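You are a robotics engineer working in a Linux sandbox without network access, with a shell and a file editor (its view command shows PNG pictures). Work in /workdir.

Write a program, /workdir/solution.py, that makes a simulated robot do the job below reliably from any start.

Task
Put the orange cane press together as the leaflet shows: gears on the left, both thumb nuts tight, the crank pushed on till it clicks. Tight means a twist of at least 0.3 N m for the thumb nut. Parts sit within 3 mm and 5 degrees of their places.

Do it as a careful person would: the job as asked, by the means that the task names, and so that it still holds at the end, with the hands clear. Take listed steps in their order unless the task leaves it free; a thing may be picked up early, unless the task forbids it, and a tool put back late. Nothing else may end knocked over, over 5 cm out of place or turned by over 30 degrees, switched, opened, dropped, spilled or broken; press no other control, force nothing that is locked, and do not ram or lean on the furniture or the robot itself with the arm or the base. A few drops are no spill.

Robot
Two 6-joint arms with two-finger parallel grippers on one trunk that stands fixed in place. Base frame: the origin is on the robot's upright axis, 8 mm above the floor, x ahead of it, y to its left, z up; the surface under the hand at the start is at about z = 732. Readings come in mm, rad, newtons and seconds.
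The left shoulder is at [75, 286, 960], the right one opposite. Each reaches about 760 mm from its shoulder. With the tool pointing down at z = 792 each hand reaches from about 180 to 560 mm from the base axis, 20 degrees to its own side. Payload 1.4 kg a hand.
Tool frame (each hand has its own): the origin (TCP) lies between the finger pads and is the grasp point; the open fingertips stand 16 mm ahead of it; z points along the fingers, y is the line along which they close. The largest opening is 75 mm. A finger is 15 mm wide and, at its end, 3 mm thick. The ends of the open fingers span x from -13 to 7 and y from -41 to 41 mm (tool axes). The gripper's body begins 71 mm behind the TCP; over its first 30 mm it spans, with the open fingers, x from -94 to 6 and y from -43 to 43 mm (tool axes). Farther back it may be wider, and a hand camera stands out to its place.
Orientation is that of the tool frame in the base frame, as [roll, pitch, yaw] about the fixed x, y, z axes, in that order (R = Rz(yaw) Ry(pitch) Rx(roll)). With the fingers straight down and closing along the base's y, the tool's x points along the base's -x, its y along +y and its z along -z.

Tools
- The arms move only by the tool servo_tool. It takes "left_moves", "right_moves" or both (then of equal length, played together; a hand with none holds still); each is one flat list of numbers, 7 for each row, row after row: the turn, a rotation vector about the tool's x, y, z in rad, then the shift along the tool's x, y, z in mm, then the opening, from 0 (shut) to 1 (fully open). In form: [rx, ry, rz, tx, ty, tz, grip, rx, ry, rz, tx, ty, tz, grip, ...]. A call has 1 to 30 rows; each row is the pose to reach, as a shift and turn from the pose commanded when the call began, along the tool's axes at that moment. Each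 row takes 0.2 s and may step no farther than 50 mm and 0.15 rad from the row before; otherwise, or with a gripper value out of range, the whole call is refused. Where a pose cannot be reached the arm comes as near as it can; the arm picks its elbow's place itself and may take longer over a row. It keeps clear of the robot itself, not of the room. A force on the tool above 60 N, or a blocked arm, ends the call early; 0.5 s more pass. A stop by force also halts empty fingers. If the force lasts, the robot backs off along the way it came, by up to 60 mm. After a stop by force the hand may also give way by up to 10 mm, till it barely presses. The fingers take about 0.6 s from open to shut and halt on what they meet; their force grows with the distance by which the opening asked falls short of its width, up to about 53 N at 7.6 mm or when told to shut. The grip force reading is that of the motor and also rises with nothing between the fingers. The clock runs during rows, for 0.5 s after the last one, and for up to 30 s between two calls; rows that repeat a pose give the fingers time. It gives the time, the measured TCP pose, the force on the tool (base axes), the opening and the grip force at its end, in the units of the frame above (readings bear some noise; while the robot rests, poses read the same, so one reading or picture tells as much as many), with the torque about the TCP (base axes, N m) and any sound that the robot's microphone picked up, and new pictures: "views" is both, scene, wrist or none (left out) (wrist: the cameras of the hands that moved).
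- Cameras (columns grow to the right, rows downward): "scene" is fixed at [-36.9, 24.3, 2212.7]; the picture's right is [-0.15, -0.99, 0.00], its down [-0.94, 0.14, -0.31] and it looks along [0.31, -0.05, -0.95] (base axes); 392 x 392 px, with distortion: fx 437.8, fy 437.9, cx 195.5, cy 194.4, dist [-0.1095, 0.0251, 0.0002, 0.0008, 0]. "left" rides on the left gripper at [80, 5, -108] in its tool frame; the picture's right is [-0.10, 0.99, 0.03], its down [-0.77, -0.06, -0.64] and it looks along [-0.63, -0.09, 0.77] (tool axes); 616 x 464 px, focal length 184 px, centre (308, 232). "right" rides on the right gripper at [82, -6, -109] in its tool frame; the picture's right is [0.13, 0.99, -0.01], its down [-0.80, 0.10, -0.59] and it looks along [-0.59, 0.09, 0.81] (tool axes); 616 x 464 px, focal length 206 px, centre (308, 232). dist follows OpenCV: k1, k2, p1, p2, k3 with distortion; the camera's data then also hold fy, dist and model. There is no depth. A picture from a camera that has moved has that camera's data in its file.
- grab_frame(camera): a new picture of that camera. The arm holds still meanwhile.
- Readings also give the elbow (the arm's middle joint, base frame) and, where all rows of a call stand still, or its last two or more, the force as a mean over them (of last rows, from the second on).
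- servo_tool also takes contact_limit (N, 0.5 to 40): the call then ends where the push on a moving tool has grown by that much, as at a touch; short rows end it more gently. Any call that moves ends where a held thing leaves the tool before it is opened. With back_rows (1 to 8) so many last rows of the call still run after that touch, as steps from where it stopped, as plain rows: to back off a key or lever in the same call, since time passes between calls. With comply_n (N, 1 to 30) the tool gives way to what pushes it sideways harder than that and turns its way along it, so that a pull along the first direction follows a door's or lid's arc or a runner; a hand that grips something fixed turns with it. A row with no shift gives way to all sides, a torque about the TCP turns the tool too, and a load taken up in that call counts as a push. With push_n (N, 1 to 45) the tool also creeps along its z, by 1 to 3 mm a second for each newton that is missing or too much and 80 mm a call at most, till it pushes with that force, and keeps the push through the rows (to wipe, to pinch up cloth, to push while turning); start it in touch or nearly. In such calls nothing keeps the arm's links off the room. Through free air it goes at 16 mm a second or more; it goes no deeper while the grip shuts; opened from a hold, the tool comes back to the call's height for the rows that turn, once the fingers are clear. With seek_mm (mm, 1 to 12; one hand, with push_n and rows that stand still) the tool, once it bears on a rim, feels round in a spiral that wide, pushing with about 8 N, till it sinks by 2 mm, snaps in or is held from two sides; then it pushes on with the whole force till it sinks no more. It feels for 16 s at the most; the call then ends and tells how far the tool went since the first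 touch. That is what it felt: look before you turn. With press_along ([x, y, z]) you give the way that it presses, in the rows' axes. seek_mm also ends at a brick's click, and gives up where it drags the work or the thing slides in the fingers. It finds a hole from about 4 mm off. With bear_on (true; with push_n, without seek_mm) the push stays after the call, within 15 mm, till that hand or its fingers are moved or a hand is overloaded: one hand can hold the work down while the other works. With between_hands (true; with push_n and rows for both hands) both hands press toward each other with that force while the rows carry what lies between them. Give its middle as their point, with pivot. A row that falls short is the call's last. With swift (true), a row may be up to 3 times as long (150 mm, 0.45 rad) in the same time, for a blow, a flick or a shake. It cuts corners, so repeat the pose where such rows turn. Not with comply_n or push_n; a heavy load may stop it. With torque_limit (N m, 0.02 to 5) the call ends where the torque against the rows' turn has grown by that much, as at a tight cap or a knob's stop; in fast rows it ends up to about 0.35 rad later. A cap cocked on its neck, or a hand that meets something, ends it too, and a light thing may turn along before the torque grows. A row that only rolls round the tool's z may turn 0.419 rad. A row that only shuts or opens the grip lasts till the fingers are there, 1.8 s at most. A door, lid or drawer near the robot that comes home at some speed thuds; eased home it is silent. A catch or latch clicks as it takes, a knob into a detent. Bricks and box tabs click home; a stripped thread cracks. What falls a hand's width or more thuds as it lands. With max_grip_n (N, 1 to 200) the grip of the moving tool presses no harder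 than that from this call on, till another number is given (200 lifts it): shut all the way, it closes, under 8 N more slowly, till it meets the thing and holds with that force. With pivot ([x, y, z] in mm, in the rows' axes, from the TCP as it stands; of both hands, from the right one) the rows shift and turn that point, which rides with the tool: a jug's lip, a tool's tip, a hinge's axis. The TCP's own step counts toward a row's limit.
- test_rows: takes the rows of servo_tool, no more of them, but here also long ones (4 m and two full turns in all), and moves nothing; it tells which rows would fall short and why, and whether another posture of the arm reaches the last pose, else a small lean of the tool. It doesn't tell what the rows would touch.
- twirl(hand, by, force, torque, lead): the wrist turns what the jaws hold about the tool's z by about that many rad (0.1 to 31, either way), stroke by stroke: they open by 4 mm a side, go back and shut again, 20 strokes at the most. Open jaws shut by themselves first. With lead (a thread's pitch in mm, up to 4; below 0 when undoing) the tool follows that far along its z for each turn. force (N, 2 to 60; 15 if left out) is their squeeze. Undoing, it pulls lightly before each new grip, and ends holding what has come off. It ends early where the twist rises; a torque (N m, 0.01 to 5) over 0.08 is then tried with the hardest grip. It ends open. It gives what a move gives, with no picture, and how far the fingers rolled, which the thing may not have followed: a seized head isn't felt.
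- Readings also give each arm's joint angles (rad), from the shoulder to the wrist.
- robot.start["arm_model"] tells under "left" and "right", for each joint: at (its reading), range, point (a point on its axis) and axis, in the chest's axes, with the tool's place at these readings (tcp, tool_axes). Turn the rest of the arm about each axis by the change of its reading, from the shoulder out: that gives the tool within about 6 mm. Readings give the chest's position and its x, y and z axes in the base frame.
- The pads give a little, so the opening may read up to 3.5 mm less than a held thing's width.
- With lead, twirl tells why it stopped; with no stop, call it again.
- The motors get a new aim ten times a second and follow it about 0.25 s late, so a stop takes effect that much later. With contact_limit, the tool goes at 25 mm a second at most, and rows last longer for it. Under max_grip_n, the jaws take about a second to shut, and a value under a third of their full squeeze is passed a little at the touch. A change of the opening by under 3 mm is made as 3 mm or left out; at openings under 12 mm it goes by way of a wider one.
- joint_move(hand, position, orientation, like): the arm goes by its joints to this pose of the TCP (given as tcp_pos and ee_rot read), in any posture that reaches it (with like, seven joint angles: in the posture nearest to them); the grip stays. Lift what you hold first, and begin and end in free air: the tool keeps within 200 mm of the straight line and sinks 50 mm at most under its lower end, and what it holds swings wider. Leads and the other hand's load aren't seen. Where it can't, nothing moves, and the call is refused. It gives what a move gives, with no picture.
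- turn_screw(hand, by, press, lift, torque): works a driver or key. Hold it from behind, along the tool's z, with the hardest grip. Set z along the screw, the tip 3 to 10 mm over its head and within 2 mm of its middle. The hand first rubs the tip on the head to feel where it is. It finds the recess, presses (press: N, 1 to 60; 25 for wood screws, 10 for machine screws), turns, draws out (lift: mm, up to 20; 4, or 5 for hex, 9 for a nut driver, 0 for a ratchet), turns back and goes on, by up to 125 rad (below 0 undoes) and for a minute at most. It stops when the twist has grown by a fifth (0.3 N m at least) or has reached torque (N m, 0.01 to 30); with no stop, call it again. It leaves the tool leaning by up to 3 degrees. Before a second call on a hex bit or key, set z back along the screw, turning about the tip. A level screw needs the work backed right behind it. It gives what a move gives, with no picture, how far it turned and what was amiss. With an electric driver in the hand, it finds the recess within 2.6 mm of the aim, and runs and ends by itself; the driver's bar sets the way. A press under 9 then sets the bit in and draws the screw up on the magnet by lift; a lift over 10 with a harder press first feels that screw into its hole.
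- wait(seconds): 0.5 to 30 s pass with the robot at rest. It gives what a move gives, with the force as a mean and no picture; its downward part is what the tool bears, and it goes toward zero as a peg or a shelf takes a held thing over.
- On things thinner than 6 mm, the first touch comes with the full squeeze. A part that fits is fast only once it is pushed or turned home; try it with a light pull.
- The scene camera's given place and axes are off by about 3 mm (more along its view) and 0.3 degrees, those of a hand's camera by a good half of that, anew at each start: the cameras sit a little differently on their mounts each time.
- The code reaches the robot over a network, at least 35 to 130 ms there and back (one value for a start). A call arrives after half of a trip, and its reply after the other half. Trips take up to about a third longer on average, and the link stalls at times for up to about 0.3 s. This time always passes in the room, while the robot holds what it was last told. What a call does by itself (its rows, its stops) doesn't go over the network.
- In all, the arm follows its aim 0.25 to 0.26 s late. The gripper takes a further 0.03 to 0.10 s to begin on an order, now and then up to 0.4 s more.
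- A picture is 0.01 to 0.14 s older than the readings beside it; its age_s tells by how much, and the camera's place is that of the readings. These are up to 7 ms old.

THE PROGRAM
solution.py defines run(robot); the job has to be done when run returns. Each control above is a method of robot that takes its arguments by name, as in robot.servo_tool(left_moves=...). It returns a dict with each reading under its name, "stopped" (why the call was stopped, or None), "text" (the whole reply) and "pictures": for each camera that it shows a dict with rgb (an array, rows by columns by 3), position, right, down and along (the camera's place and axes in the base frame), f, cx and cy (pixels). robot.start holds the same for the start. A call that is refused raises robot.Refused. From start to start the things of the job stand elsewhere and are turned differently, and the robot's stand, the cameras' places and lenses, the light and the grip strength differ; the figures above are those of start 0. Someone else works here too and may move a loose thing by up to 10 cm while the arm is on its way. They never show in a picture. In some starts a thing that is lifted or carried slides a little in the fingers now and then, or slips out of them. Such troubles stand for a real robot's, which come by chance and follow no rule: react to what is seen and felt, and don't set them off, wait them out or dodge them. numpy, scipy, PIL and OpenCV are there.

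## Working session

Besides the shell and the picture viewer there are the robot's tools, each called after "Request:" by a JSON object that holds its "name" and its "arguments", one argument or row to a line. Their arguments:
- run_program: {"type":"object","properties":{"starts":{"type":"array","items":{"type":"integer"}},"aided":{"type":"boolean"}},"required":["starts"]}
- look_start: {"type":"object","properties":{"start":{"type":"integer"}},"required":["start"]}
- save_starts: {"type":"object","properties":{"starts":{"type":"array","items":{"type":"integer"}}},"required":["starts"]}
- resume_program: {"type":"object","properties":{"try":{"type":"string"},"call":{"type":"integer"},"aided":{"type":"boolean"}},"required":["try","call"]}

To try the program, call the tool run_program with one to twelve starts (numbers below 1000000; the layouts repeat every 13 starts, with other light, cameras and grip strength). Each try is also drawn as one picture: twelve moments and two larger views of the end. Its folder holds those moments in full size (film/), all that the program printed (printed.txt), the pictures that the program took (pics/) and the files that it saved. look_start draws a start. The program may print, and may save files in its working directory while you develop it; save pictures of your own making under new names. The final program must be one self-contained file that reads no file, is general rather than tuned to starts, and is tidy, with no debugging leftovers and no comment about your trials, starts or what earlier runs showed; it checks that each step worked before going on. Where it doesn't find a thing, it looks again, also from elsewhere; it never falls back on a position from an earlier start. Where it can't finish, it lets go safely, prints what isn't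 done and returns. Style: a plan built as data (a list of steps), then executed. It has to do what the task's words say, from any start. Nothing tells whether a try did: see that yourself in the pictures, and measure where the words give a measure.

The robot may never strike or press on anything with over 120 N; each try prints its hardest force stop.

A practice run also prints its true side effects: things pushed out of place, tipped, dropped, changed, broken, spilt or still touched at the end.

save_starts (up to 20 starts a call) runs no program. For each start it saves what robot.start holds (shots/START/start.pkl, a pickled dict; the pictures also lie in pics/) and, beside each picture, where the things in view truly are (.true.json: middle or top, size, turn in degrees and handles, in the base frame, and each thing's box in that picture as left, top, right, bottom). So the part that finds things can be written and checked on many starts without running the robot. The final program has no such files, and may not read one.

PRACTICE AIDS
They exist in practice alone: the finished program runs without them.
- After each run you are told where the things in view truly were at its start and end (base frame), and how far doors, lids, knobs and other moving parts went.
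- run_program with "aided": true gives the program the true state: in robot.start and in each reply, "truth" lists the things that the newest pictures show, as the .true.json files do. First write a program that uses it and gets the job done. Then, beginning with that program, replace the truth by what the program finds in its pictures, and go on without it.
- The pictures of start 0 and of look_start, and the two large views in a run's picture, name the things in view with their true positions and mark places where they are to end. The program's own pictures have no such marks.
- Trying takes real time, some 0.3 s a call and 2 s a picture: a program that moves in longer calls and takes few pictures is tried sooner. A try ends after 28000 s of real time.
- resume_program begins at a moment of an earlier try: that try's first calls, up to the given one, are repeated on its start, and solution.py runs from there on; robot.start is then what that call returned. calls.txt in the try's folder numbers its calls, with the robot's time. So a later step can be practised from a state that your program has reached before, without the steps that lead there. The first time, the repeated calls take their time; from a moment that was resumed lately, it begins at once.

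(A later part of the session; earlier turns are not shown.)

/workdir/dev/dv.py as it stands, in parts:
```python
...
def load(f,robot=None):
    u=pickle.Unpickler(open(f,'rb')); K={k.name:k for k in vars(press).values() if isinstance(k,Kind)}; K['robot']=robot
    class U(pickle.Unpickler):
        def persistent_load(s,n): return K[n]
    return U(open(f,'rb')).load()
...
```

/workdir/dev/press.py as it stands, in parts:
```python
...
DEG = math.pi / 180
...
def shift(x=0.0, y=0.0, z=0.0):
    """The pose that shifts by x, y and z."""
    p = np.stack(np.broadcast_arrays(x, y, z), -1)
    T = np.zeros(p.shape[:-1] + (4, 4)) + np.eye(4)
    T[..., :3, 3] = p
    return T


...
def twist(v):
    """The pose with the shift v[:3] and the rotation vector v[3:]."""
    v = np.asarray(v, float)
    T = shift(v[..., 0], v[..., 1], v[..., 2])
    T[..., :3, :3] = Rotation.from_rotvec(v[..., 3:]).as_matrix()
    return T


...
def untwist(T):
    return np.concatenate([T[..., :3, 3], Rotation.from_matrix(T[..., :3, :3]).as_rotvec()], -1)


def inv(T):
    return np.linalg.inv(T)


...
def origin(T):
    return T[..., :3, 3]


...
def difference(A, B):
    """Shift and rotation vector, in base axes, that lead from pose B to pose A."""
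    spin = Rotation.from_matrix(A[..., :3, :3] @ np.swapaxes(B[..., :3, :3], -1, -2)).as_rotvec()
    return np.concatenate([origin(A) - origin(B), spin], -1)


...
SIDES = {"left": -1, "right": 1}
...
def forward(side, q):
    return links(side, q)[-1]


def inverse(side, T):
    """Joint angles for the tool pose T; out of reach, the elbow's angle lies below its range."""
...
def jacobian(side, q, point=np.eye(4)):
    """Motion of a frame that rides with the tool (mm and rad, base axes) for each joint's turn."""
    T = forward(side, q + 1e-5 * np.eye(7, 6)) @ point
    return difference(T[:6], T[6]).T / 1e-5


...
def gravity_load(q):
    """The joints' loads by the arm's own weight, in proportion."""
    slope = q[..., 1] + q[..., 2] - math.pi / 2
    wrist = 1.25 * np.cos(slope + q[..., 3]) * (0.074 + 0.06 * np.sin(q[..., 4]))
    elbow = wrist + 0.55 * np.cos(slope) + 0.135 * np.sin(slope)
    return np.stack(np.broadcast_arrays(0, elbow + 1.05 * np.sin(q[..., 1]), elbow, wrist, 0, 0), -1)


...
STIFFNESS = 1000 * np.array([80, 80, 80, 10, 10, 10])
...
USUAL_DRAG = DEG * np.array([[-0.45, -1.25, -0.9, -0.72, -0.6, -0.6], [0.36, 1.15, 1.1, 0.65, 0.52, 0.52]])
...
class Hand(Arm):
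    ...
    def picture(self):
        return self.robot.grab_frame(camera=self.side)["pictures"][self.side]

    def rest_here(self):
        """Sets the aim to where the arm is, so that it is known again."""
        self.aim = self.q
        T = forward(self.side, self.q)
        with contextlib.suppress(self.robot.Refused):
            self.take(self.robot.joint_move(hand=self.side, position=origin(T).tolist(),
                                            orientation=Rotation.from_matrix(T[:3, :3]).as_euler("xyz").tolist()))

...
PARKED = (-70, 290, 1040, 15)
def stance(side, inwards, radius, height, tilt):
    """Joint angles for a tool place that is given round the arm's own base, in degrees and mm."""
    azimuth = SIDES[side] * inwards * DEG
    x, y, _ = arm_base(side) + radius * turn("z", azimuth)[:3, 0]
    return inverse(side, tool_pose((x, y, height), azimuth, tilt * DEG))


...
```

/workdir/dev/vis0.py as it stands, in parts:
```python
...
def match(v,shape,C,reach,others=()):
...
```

View /workdir/pics/m.png

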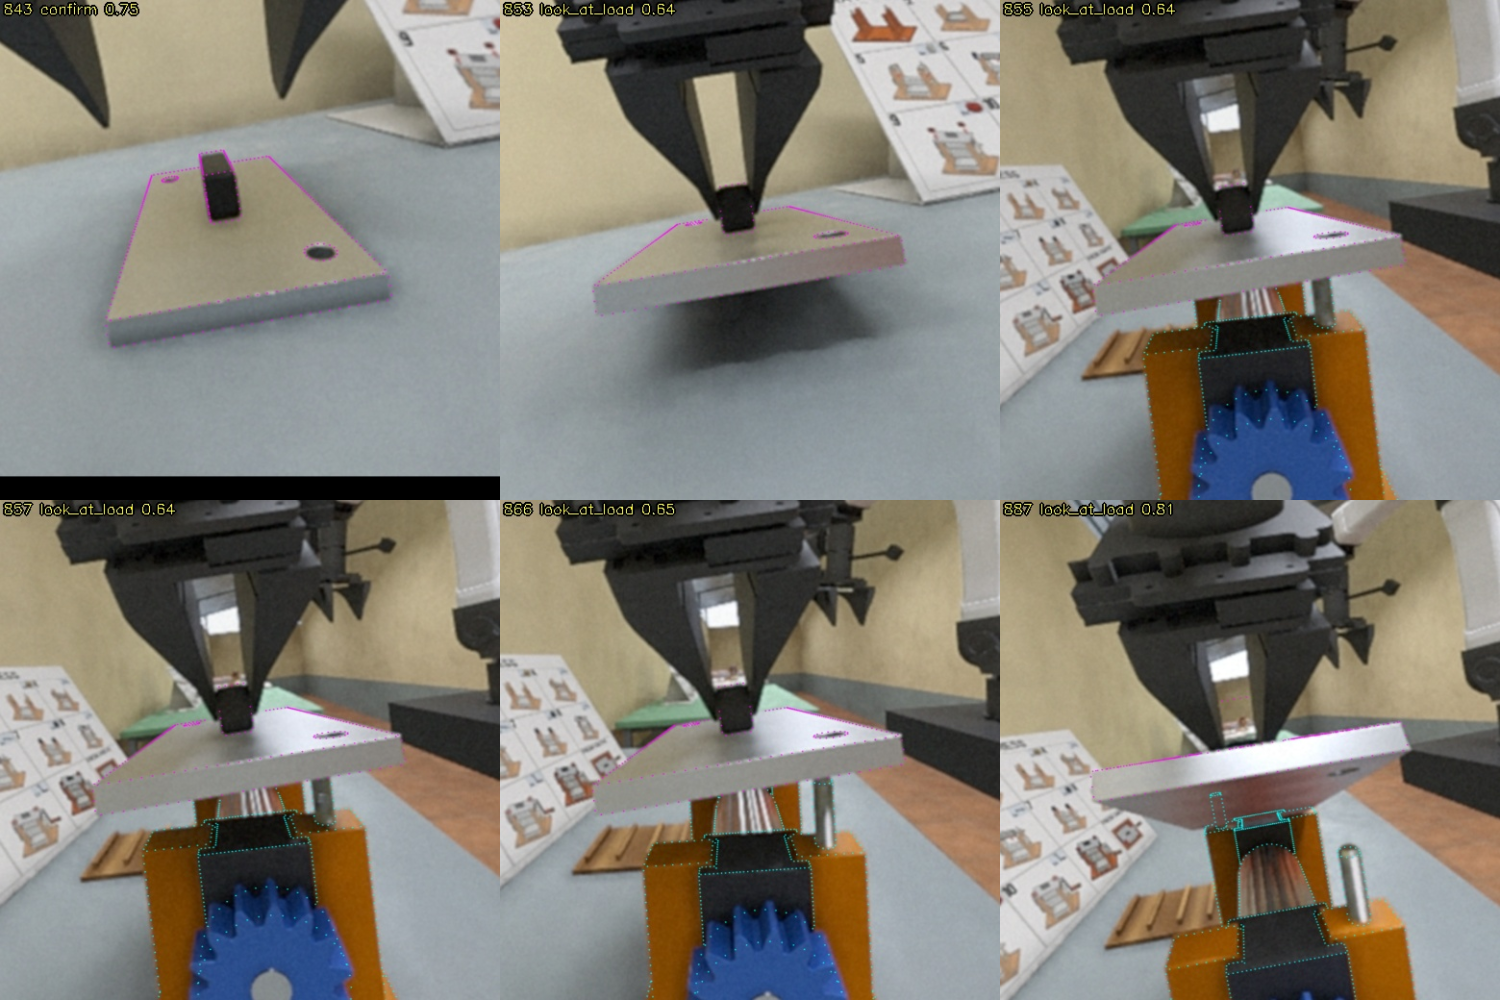

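```bash
cd /workdir/dev; cat > drift.py <<'E'
from dv import *
for r in sys.argv[1:]:
  for d in sorted(glob.glob(f'../runs/{r}*')):
    L,A=pickle.load(open(d+'/L.pkl','rb')); print(d)
    for side in SIDES:
        jm=[n for n,name,k,o in L if name=='joint_move' and k['hand']==side]
        rows=[]
        for a in A:
            if a[1]!=side: continue
            lead=-(jacobian(side,a[3]).T@np.r_[a[4],1000*a[5]])/STIFFNESS
            rows.append(np.r_[a[0],difference(forward(side,a[3]+lead),forward(side,a[2]))*np.repeat([1,1/DEG],3)])
        rows=np.array(rows); print(side,'jm',jm[:14])
        for k in np.array_split(rows,min(6,max(1,len(rows)//8))): print('  ',int(k[0,0]),int(k[-1,0]),np.median(k[:,1:],0).round(1),k[:,1:].std(0).round(1))
E
python3 drift.py 032_start142 032_start131; python3 - <<'E'
from dv import *
L,A=pickle.load(open('../runs/032_start142/L.pkl','rb'))
for n,name,k,o in L[:9]: print(n,name,{a:(len(b)//7 if 'moves' in a else np.round(b,3) if a in('position','orientation') else b) for a,b in k.items()},o['left_tcp_pos'],o['left_ee_rot'],[l[:150] for l in o['text'].split('\n') if not re.match(r'(left|right)[_ ](tcp|ee|wrist|mom|grip|fing|joint|elbow)|chest|clock',l)])
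E
```

```text
../runs/032_start142
left jm [1, 4, 919, 949]
   3 415 [ 1.4 11.3 -9.   2.   1.2  0.2] [ 6.8 10.4 12.   3.1  2.2  0.5]
   416 520 [  1.1  14.8 -10.5   3.3   1.2   0.1] [ 4.1 11.7 10.9  3.4  1.4  0.5]
   521 627 [  2.4  14.7 -10.7   3.4   1.1   0.3] [ 4.7 13.3 12.6  4.   1.7  0.6]
   629 733 [  1.1  20.2 -13.8   4.4   1.4   0.2] [ 4.5 11.6 11.1  3.4  1.5  0.5]
   734 839 [  0.7  16.2 -10.    3.4   1.4   0.2] [ 4.3 14.1 13.4  4.1  1.8  0.5]
   840 950 [ 8.   5.4  2.1 -0.2 -1.8  1. ] [13.9  7.7 15.9  2.7  4.2  0.9]
right jm [5, 8, 165, 176, 186, 197, 208, 218, 228]
   7 68 [-0.1  2.5  1.5  0.7  0.   0.1] [7.5 5.2 5.8 1.4 2.2 0.4]
   70 114 [ 0.5  0.3  2.7  0.2 -0.4  0.1] [11.6  7.5  9.9  2.   3.2  0.4]
   116 163 [ 3.   1.5  3.1  0.1 -0.5  0. ] [12.2  8.5 10.5  2.3  3.4  0.6]
   165 221 [ 0.6  1.2  0.3  0.2 -0.2 -0.1] [ 9.   5.3 10.9  1.4  2.8  0.3]
   223 264 [-2.6 -0.8 -2.4 -0.3  0.8  0. ] [7.8 4.1 5.6 1.1 2.2 0.3]
   265 311 [ 1.7 -0.6  2.9  0.  -0.4 -0. ] [12.5  5.7 11.5  1.6  3.6  0.5]
../runs/032_start131
left jm [1, 3]
   2 243 [ 0.4  4.5 -3.4  0.2  0.2  0.2] [ 8.5  9.7 11.6  3.   3.   0.4]
   244 266 [ -4.3  16.5 -12.8   3.5   2.   -0. ] [4.6 7.1 6.6 1.9 1.4 0.4]
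   267 290 [ 4.   4.4 -2.   0.1 -0.8  0. ] [ 9.  10.1 11.4  2.9  2.5  0.5]
   291 358 [ -9.   12.1 -13.2   2.    2.5   0. ] [10.2  7.6 10.8  2.5  2.6  0.4]
   359 380 [ -7.9  12.4 -13.    3.1   2.3  -0.5] [7.2 7.2 7.7 1.9 1.9 0.4]
   381 402 [ -7.7  13.5 -13.3   2.7   2.8  -0.3] [ 8.9  9.9 12.7  3.   2.8  0.4]
right jm [4, 6, 45, 494, 501]
   5 111 [-0.9  0.2  0.5 -0.1  0.1  0. ] [9.2 4.7 9.2 1.2 2.7 0.5]
   112 206 [ 0.   0.8  1.9  0.1 -0.2 -0.1] [9.  4.6 8.  1.2 2.5 0.4]
   208 433 [-0.7 -0.2 -0.6 -0.2  0.2  0.1] [12.7  6.3 11.1  1.8  3.7  0.6]
   434 520 [-0.4 -0.1 -1.6 -0.2  0.3  0.1] [12.2 10.3 11.6  2.8  3.5  0.7]
   521 598 [ -5.4  -5.9 -13.1  -1.9   1.5  -0.1] [13.1 18.3 20.4  4.6  3.3  0.5]
   599 679 [ -4.3  -5.  -12.5  -1.6   1.2  -0. ] [12.5 18.  20.6  4.6  3.3  0.5]
1 joint_move {'hand': 'left', 'position': array([ 298.7,  145.1, 1026.8]), 'orientation': array([-3.13, -0.  ,  3.13])} [298.8, 145.3, 1026.8] [-3.129, -0.004, 3.131] []
2 servo_tool {'left_moves': 30, 'swift': True} [158.1, 573.3, 1042.9] [-3.136, 0.269, -1.903] []
3 servo_tool {'left_moves': 2, 'swift': True} [157.3, 574.1, 1037.6] [3.142, 0.259, -1.916] []
4 joint_move {'hand': 'left', 'position': array([ 157.3,  574.1, 1037.6]), 'orientation': array([-3.14,  0.26, -1.92])} [157.3, 574.2, 1037.3] [-3.14, 0.257, -1.915] []
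5 joint_move {'hand': 'right', 'position': array([ 253.2, -103.6, 1028.3]), 'orientation': array([-3.13,  0.01, -3.13])} [157.3, 574.2, 1037.3] [-3.14, 0.257, -1.915] []
6 servo_tool {'right_moves': 30, 'swift': True} [157.3, 574.2, 1037.3] [-3.14, 0.257, -1.915] []
7 servo_tool {'right_moves': 5, 'swift': True} [157.3, 574.2, 1037.3] [-3.14, 0.257, -1.915] []
8 joint_move {'hand': 'right', 'position': array([ 158.4, -572.3, 1037.8]), 'orientation': array([-3.14,  0.26,  1.92])} [157.3, 574.2, 1037.3] [-3.14, 0.257, -1.915] []Traceback (most recent call last):
  File "<stdin>", line 3, in <module>
KeyError: 'left_tcp_pos'
```

```bash
cd /workdir/dev; cat > drift.py <<'E'
from dv import *
for r in sys.argv[2:]:
  for d in sorted(glob.glob(f'../runs/{r}*')):
    L,A=pickle.load(open(d+'/L.pkl','rb')); print(d); N={n:k for n,name,k,o in L}
    side=sys.argv[1]; B=[a for a in A if a[1]==side]
    for p,a in zip(B,B[1:]):
        dq=a[3]-p[3]
        if (np.abs(dq)>1.5*DEG).sum()>=4:
            g=1 + np.array([0, 0.5, 0.3, 0.45, 0, 0]) * (gravity_load(a[3])[1] - 0.95)
            ex=(a[2]-a[3]-np.where(dq>0,USUAL_DRAG[1],USUAL_DRAG[0])*g)/DEG
            print(a[0],(a[3]/DEG).round(),' '.join('%5.1f'%e if abs(x)>1.5*DEG else '    .' for e,x in zip(ex,dq)),'w',a[6])
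E
python3 drift.py left 032_start142 | head -42; python3 drift.py left 032_start131 | head -40
```

```text
../runs/032_start142
10 [-15.  22.  69.  85.  90.  -0.]  -0.1  -0.3  -0.0  -0.3     .     . w 75.1
19 [-70.   1.  89.  75.  90.   1.]  -0.0   0.1  -0.1   0.9     .     . w 75.1
312 [ 19.  29. 107.  31. 111.  55.]   1.2  -0.8  -0.5   0.8   0.2   0.9 w 75.1
314 [ 18.  37. 109.  20. 113.  54.]     .  -1.2   0.1   0.5  -1.2     . w 44.0
321 [ 21.  28. 107.  31. 113.  57.]   1.1  -0.9   0.2   0.1     .   1.0 w 25.5
323 [ 45.  46.  50.  65. 108.  38.]   0.3  -0.4  -0.3  -0.1   0.7   1.2 w 25.5
342 [ 52.  45.  58.  46.  97. -45.]   0.8     .  -1.3   0.9   0.4   0.9 w 74.4
344 [-15.  26. 122.  35.  43. -93.]   1.0  -1.4   1.2  -1.3  -0.7   1.5 w 74.4
346 [-10.  33. 127.  16.  43. -83.]   1.1  -1.3   0.6  -0.9     .   1.3 w 43.7
357 [-14.  24. 123.  33.  42. -89.]   1.0  -1.6     .  -1.2     .   1.0 w 25.5
360 [ 60.  52.  44.  51. 130.  45.]   0.4   1.0  -2.7   0.8   0.2  -0.3 w 25.5
591 [ 61.  58.  32.  59. 131.  48.]     .   2.0  -5.5   2.4   0.8     . w 25.5
624 [ 61.  56.  46.  47. 132.  48.]     .   1.3  -1.9  -0.9   0.0     . w 25.5
658 [ 60.  55.  45.  49. 132.  47.]     .  -1.3  -1.6   1.9  -0.1     . w 25.5
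716 [ 60.  56.  45.  50. 132.  47.]     .  -1.9  -1.4   0.6   0.3     . w 25.5
834 [ 60.  51.  48.  51.  97. -44.]     .   0.8  -3.4   1.7   0.6   0.8 w 75.1
836 [ 29.  74.  40.  22.  95. -87.]   1.6  -0.1   0.6   0.7   0.8   1.4 w 0.0
842 [ 28.  68.  49.  14. 105.  11.]   1.2  -0.8   0.7  -0.6   0.0  -0.7 w 74.7
854 [ 36.  40.  67.  44.  54. -44.]   1.7  -1.7  -1.5  -3.0  -2.6   0.9 w 16.3
885 [ 34.  39.  73.  32.  47. -45.]   3.5  -0.1  -1.2 -10.9  -5.2     . w 16.3
886 [ 39.  41.  62.  46.  58. -44.]   5.3  -0.6  -1.2  -6.1  -9.9     . w 16.3
888 [ 35.  40.  67.  40.  51. -45.]   2.4     .  -0.9  -8.3  -5.9     . w 16.3
919 [ 32.  44.  66.  37.  41. -41.]   0.6  -1.5   1.3     .   0.7  -0.4 w 16.3
920 [ 37.  39.  71.  35.  53. -42.]   3.3   5.8  -0.3  -8.6  -5.4  -0.8 w 16.3
940 [ 39.  44.  59.  45.  56. -43.]   3.2   4.8     .  -6.3 -12.5  -2.4 w 16.3
942 [ 41.  42.  62.  40.  54. -43.]   2.3   6.2  -3.8  -3.6     .     . w 16.3
943 [ 39.  42.  64.  38.  49. -44.]   5.4     .  -2.9  -4.2  -2.6     . w 16.3
950 [ 37.  39.  73.  28.  45. -41.]     .   4.0  -1.4  -4.5  -1.2     . w 16.3
../runs/032_start131
8 [-15.  22.  69.  85.  90.  -0.]   0.4  -0.1  -0.1  -0.2     .     . w 75.1
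17 [-70.   1.  89.  75.  90.   0.]   0.0  -0.2   0.1   0.9     .     . w 75.1
225 [ 26.  12. 137.  -8.  89.  -2.]   1.3  -0.7  -0.7   0.3   1.0   1.3 w 75.1
237 [ 50.  53.  41.  62. 122.  49.]   0.2   1.1  -3.4   1.7   0.2  -0.0 w 23.5
268 [ 50.  49.  56.  47. 123.  49.]     .   1.0  -3.1   1.3   1.3     . w 23.5
271 [ 53.  40.  64.  45.  96. -41.]   0.6   1.3  -2.9   1.4   0.5   1.0 w 74.5
273 [ 18.  51.  66.  55.  81. -45.]   0.9  -1.0  -1.2  -0.6  -0.2   1.0 w 74.5
288 [52. 37. 95. 34. 89. -5.]  -0.1   2.6  -2.3   1.0   0.0  -0.1 w 23.5
295 [-69.   2.  88.  75.  90.   0.]  -0.3  -1.2   0.8   0.3     .  -0.2 w 43.5
339 [19. 49. 74. 28. 94.  8.]   0.7  -0.5   0.1   0.7   0.4   0.4 w 74.5
341 [24. 42. 88. 22. 89. -3.]   0.7  -0.6  -0.9   0.6   0.2   0.8 w 74.5
351 [ 47.  46.  50.  56. 101.  21.]   0.2   0.1  -1.6   0.6   0.1  -0.2 w 27.8
382 [ 46.  45.  53.  53. 101.  21.]     .  -2.4   0.4  -0.5   0.2  -0.0 w 27.8
402 [-70.   2.  88.  75.  91.   1.]  -0.1  -1.1   0.5   0.2  -0.5  -0.0 w 40.0
```

```bash
cd /workdir/dev; cat > drift2.py <<'E'
from dv import *
from scipy.optimize import least_squares
for r in sys.argv[1:]:
  for d in sorted(glob.glob(f'../runs/{r}*')):
    L,A=pickle.load(open(d+'/L.pkl','rb')); print(d)
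    for side in SIDES:
        jm=[n for n,name,k,o in L if name=='joint_move' and k['hand']==side]+[9999]
        B=[a for a in A if a[1]==side and jm[1]<a[0]<min(jm[2],850)]; rows=[]
        for p,a in zip(B,B[1:]):
            dq=a[3]-p[3]; m=np.abs(dq)>1.5*DEG
            if m.sum()>=3 and a[6]>20 and not 40<a[6]<47:
                g=1 + np.array([0, 0.5, 0.3, 0.45, 0, 0]) * (gravity_load(a[3])[1] - 0.95)
                rows.append((a[2],a[3]+np.where(dq>0,USUAL_DRAG[1],USUAL_DRAG[0])*g,m))
        aim,want,m=map(np.array,zip(*rows)); P=forward(side,stance(side,*PARKED)); P=shift(*origin(P))
        f=lambda v:((inverse(side,P@twist(v*np.repeat([1,DEG],3))@inv(P)@forward(side,aim))-want)/DEG)[m]
        s=least_squares(f,np.zeros(6),loss='soft_l1',f_scale=.3); print(side,jm[:3],len(rows),s.x.round(2),np.median(np.abs(f(0*s.x))).round(2),np.median(np.abs(s.fun)).round(2))
E
python3 drift2.py 032; python3 - <<'E'
from dv import *
L,A=pickle.load(open('../runs/032_start142/L.pkl','rb'))
for n,name,k,o in L[:4]: print(n,name,k.get('position'),k.get('orientation')); print(o['text'][-500:] if n in(1,4) else '')
E
```

```text
../runs/032_start131
left [1, 3, 9999] 19 [1.67 3.84 0.27 0.4  0.48 0.01] 0.57 0.41
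right [4, 6, 45] 6 [-0.07  0.5  -0.44 -0.    0.14  0.01] 0.15 0.13
../runs/032_start132
left [1, 4, 9999] 4 [ 2.43  0.7  -0.82 -0.15 -0.64 -0.27] 0.15 0.09
right [5, 8, 104] 15 [ 1.16  0.08 -0.24 -0.04  0.22  0.1 ] 0.41 0.42
../runs/032_start136
left [1, 3, 9999] 4 [ 1.83  0.25 -0.47  0.03 -0.53 -0.11] 0.14 0.04
right [4, 6, 77] 13 [ 0.07  0.26  0.9  -0.21  0.53  0.09] 0.36 0.35
../runs/032_start142
left [1, 4, 919] 31 [2.52 3.27 2.22 0.7  0.59 0.23] 0.97 0.51
right [5, 8, 165] 28 [ 1.05  0.68 -0.39  0.01  0.32  0.06] 0.45 0.34
1 joint_move [298.7, 145.09999999999997, 1026.8000000000002] [-3.131, -0.0040000000000000036, 3.129]
left_joint angles: [0.496, 0.208, 0.0, 1.41, 1.522, 1.559, 0.483]
left_elbow: [124.9, 265.0, 1218.2]
right_tcp_pos: [253.2, -103.5, 1028.3]
right_ee_rot: [-3.135, 0.005, -3.131]
right_wrist_force: [-0.4, 0.0, 0.8]
right_moment: [0.02, 0.03, 0.01]
right_gripper_width: 75.1
right_finger_force: 0.0
right_joint angles: [0.698, 0.155, 0.0, 1.464, 1.522, 1.58, 0.688]
right_elbow: [107.1, -261.1, 1221.0]
chest position: [-0.1, -0.1, 960.1]
chest axes: [[1.0, 0.0, 0.0], [0.0, 1.0, 0.0], [0.0, 0.0, 1.0]]
2 servo_tool None None

3 servo_tool None None

4 joint_move [157.30000000000004, 574.1, 1037.6] [-3.1411853071795868, 0.2590000000000001, -1.9159999999999997]
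t_joint angles: [-1.23, 0.026, 0.0, 1.557, 1.302, 1.567, -0.003]
left_elbow: [69.2, 325.1, 1223.9]
right_tcp_pos: [253.2, -103.5, 1028.3]
right_ee_rot: [-3.135, 0.005, -3.131]
right_wrist_force: [0.5, -0.7, -0.7]
right_moment: [0.01, -0.01, 0.02]
right_gripper_width: 75.1
right_finger_force: 0.1
right_joint angles: [0.698, 0.155, 0.0, 1.464, 1.522, 1.58, 0.688]
right_elbow: [107.1, -261.1, 1221.0]
chest position: [-0.1, -0.1, 960.1]
chest axes: [[1.0, 0.0, 0.0], [0.0, 1.0, 0.0], [0.0, 0.0, 1.0]]
```

```bash
cd /workdir/dev; python3 - <<'E'
from dv import *
from scipy.optimize import least_squares
for d in ('../runs/032_start131','../runs/032_start142'):
        L,A=pickle.load(open(d+'/L.pkl','rb')); side='left'
        B=[a for a in A if a[1]==side and a[0]<850]; rows=[]
        last=[a for a in B if a[0]<30][-1]; 
        for p,a in zip(B,B[1:]):
            dq=a[3]-p[3]; m=np.abs(dq)>1.5*DEG
            if m.sum()>=3 and a[0]>30 and not 361<a[0]<830:
                g=1 + np.array([0, 0.5, 0.3, 0.45, 0, 0]) * (gravity_load(a[3])[1] - 0.95)
                rows.append((a[2],a[3]+np.where(dq>0,USUAL_DRAG[1],USUAL_DRAG[0])*g,m))
        aim,want,m=map(np.array,zip(*rows)); P=forward(side,stance(side,*PARKED)); P=shift(*origin(P))
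        f=lambda v:((inverse(side,P@twist(v*np.repeat([1,DEG],3))@inv(P)@forward(side,aim))-want)/DEG)[m]
        s=least_squares(f,np.zeros(6),loss='soft_l1',f_scale=.3); print(side,len(rows),s.x.round(2),np.median(np.abs(f(0*s.x))).round(2),np.median(np.abs(s.fun)).round(2))
        v=untwist(inv(P)@forward(side,last[3])@inv(forward(side,last[2]))@P)/np.repeat([1,DEG],3); print(' reset hypothesis',v.round(2),np.median(np.abs(f(v))).round(2))
        old=None
        for n,name,k,o in L:
            if 'left_wrist_force' in o and n<230 and name!='grab_frame':
                if n<60 or 160<n<170: print(n,name[:1]+('!' if o['stopped'] else ''),o['left_wrist_force'],end='; ')
        print()
E
```

```text
left 17 [ 1.77  4.92 -0.    0.42  0.75  0.02] 0.73 0.32
 reset hypothesis [ 3.09  5.56 -0.68  0.26  0.33 -0.11] 0.33
1 j [0.3, -0.1, -0.3]; 2 s [-0.2, 0.0, -1.5]; 3 j [0.4, -0.1, -0.9]; 4 j [0.0, 0.2, -0.3]; 5 s [-0.6, 0.5, 0.0]; 6 j [-0.4, -0.1, 0.0]; 8 s [-3.4, 0.1, -1.1]; 10 s [-4.0, 0.9, -2.9]; 12 s [-2.3, 1.5, -1.2]; 14 s [0.6, 0.0, 1.5]; 16 s [1.1, 1.9, 1.2]; 17 s [0.5, 0.8, 1.2]; 18 s [1.4, 1.5, 1.1]; 20 s [0.8, 1.3, 0.9]; 22 s [0.7, 1.4, 1.6]; 24 s [2.0, 1.1, 0.9]; 26 s [1.1, 2.6, 0.6]; 27 s [1.3, 2.3, 1.3]; 28 s [1.5, 2.2, 1.0]; 30 s [1.0, 2.1, 0.4]; 31 s [1.0, 1.2, 1.3]; 32 s [0.5, 1.2, 0.7]; 33 s [1.4, 1.9, 2.0]; 34 s [1.0, 1.2, 1.1]; 35 s [0.8, 1.7, 1.1]; 36 s [0.7, 2.4, 1.2]; 37 s [0.5, 1.5, 1.0]; 39 s [1.0, 1.6, 0.4]; 41 s [1.8, 1.9, 0.9]; 43 s [0.7, 2.1, 1.3]; 44 s! [-0.5, 0.5, -0.5]; 45 j [0.5, 0.2, -0.4]; 47 s [-0.2, -0.4, 0.3]; 48 s [-0.3, 0.3, 0.5]; 49 s [0.1, 0.8, -0.3]; 50 s [0.4, 1.0, -0.5]; 51 s [0.7, 0.0, 1.2]; 52 s [-0.4, 0.1, -0.3]; 54 s [0.0, -0.5, -0.9]; 55 s [0.7, 0.2, 0.8]; 56 s [1.4, -0.3, 0.9]; 57 s [0.8, 0.1, -0.4]; 58 s [0.0, -0.1, 1.1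]; 59 s [-0.6, -0.1, 0.7]; 161 s [-1.1, 1.1, 1.1]; 163 s [0.2, 0.5, 1.1]; 165 s [0.9, 0.7, -1.1]; 166 s [0.9, 0.2, 0.5]; 167 s [0.7, 0.0, -0.1]; 168 s [0.3, -0.7, 1.7]; 169 s [0.6, 1.2, 0.1]; 
left 17 [2.59 4.97 0.04 0.28 0.42 0.25] 0.83 0.38
 reset hypothesis [ 3.16  4.68 -0.07  0.34  0.24  0.22] 0.32
1 j [0.0, 0.1, -0.9]; 2 s [-0.4, 0.0, 2.5]; 3 s [-0.4, -1.1, 1.1]; 4 j [-0.1, -0.5, 0.6]; 5 j [0.0, 0.1, -0.6]; 6 s [0.4, -0.7, 0.0]; 7 s [-0.5, -0.4, 0.1]; 8 j [-0.5, -0.8, 0.3]; 10 s [-3.1, -0.8, -1.5]; 12 s [-3.7, 0.9, -2.0]; 14 s [-1.6, 2.2, -1.8]; 16 s [0.5, 0.9, 0.1]; 18 s [1.4, 1.7, 1.1]; 19 s [1.5, 2.1, 0.7]; 20 s [1.2, 2.0, 0.7]; 22 s [0.0, 0.4, 0.1]; 24 s [1.1, 0.9, 0.9]; 26 s [1.2, 0.4, 0.5]; 28 s [1.2, 0.6, 0.5]; 29 s [1.5, 0.8, 0.5]; 30 s [0.2, 0.9, 1.0]; 32 s [1.2, 1.1, 0.5]; 33 s [0.8, 1.8, -0.2]; 34 s [1.6, 0.5, 1.3]; 35 s [1.5, 0.9, 0.8]; 36 s [1.5, 0.8, 0.5]; 37 s [1.0, 1.6, 0.8]; 38 s [1.1, 1.0, 1.7]; 39 s [1.0, 2.2, 1.6]; 41 s [0.2, 1.2, 0.7]; 43 s [0.7, 1.1, 1.4]; 45 s [0.6, 1.4, 0.6]; 46 s [1.1, 0.9, 0.4]; 48 s [1.2, 0.7, 0.2]; 49 s [0.9, 0.5, 1.3]; 50 s [0.0, 1.0, 1.4]; 51 s [0.0, 1.8, 1.2]; 53 s [0.8, 0.7, 1.1]; 54 s [0.6, 1.3, 0.7]; 55 s [0.6, 0.4, 0.6]; 56 s [0.8, 1.4, 2.2]; 57 s [1.3, 1.8, 1.2]; 58 s [0.7, 2.4, 0.6]; 161 s [1.0, 0.8, 0.1]; 162 s [0.0, 1.5, 1.1]; 163 s [0.3, 1.6, 1.0]; 164 s! [0.7, 0.2, 0.8]; 165 j [0.5, 0.2, -0.4]; 166 s [0.3, 0.8, 0.0]; 168 s [0.7, -0.1, -0.2]; 
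```

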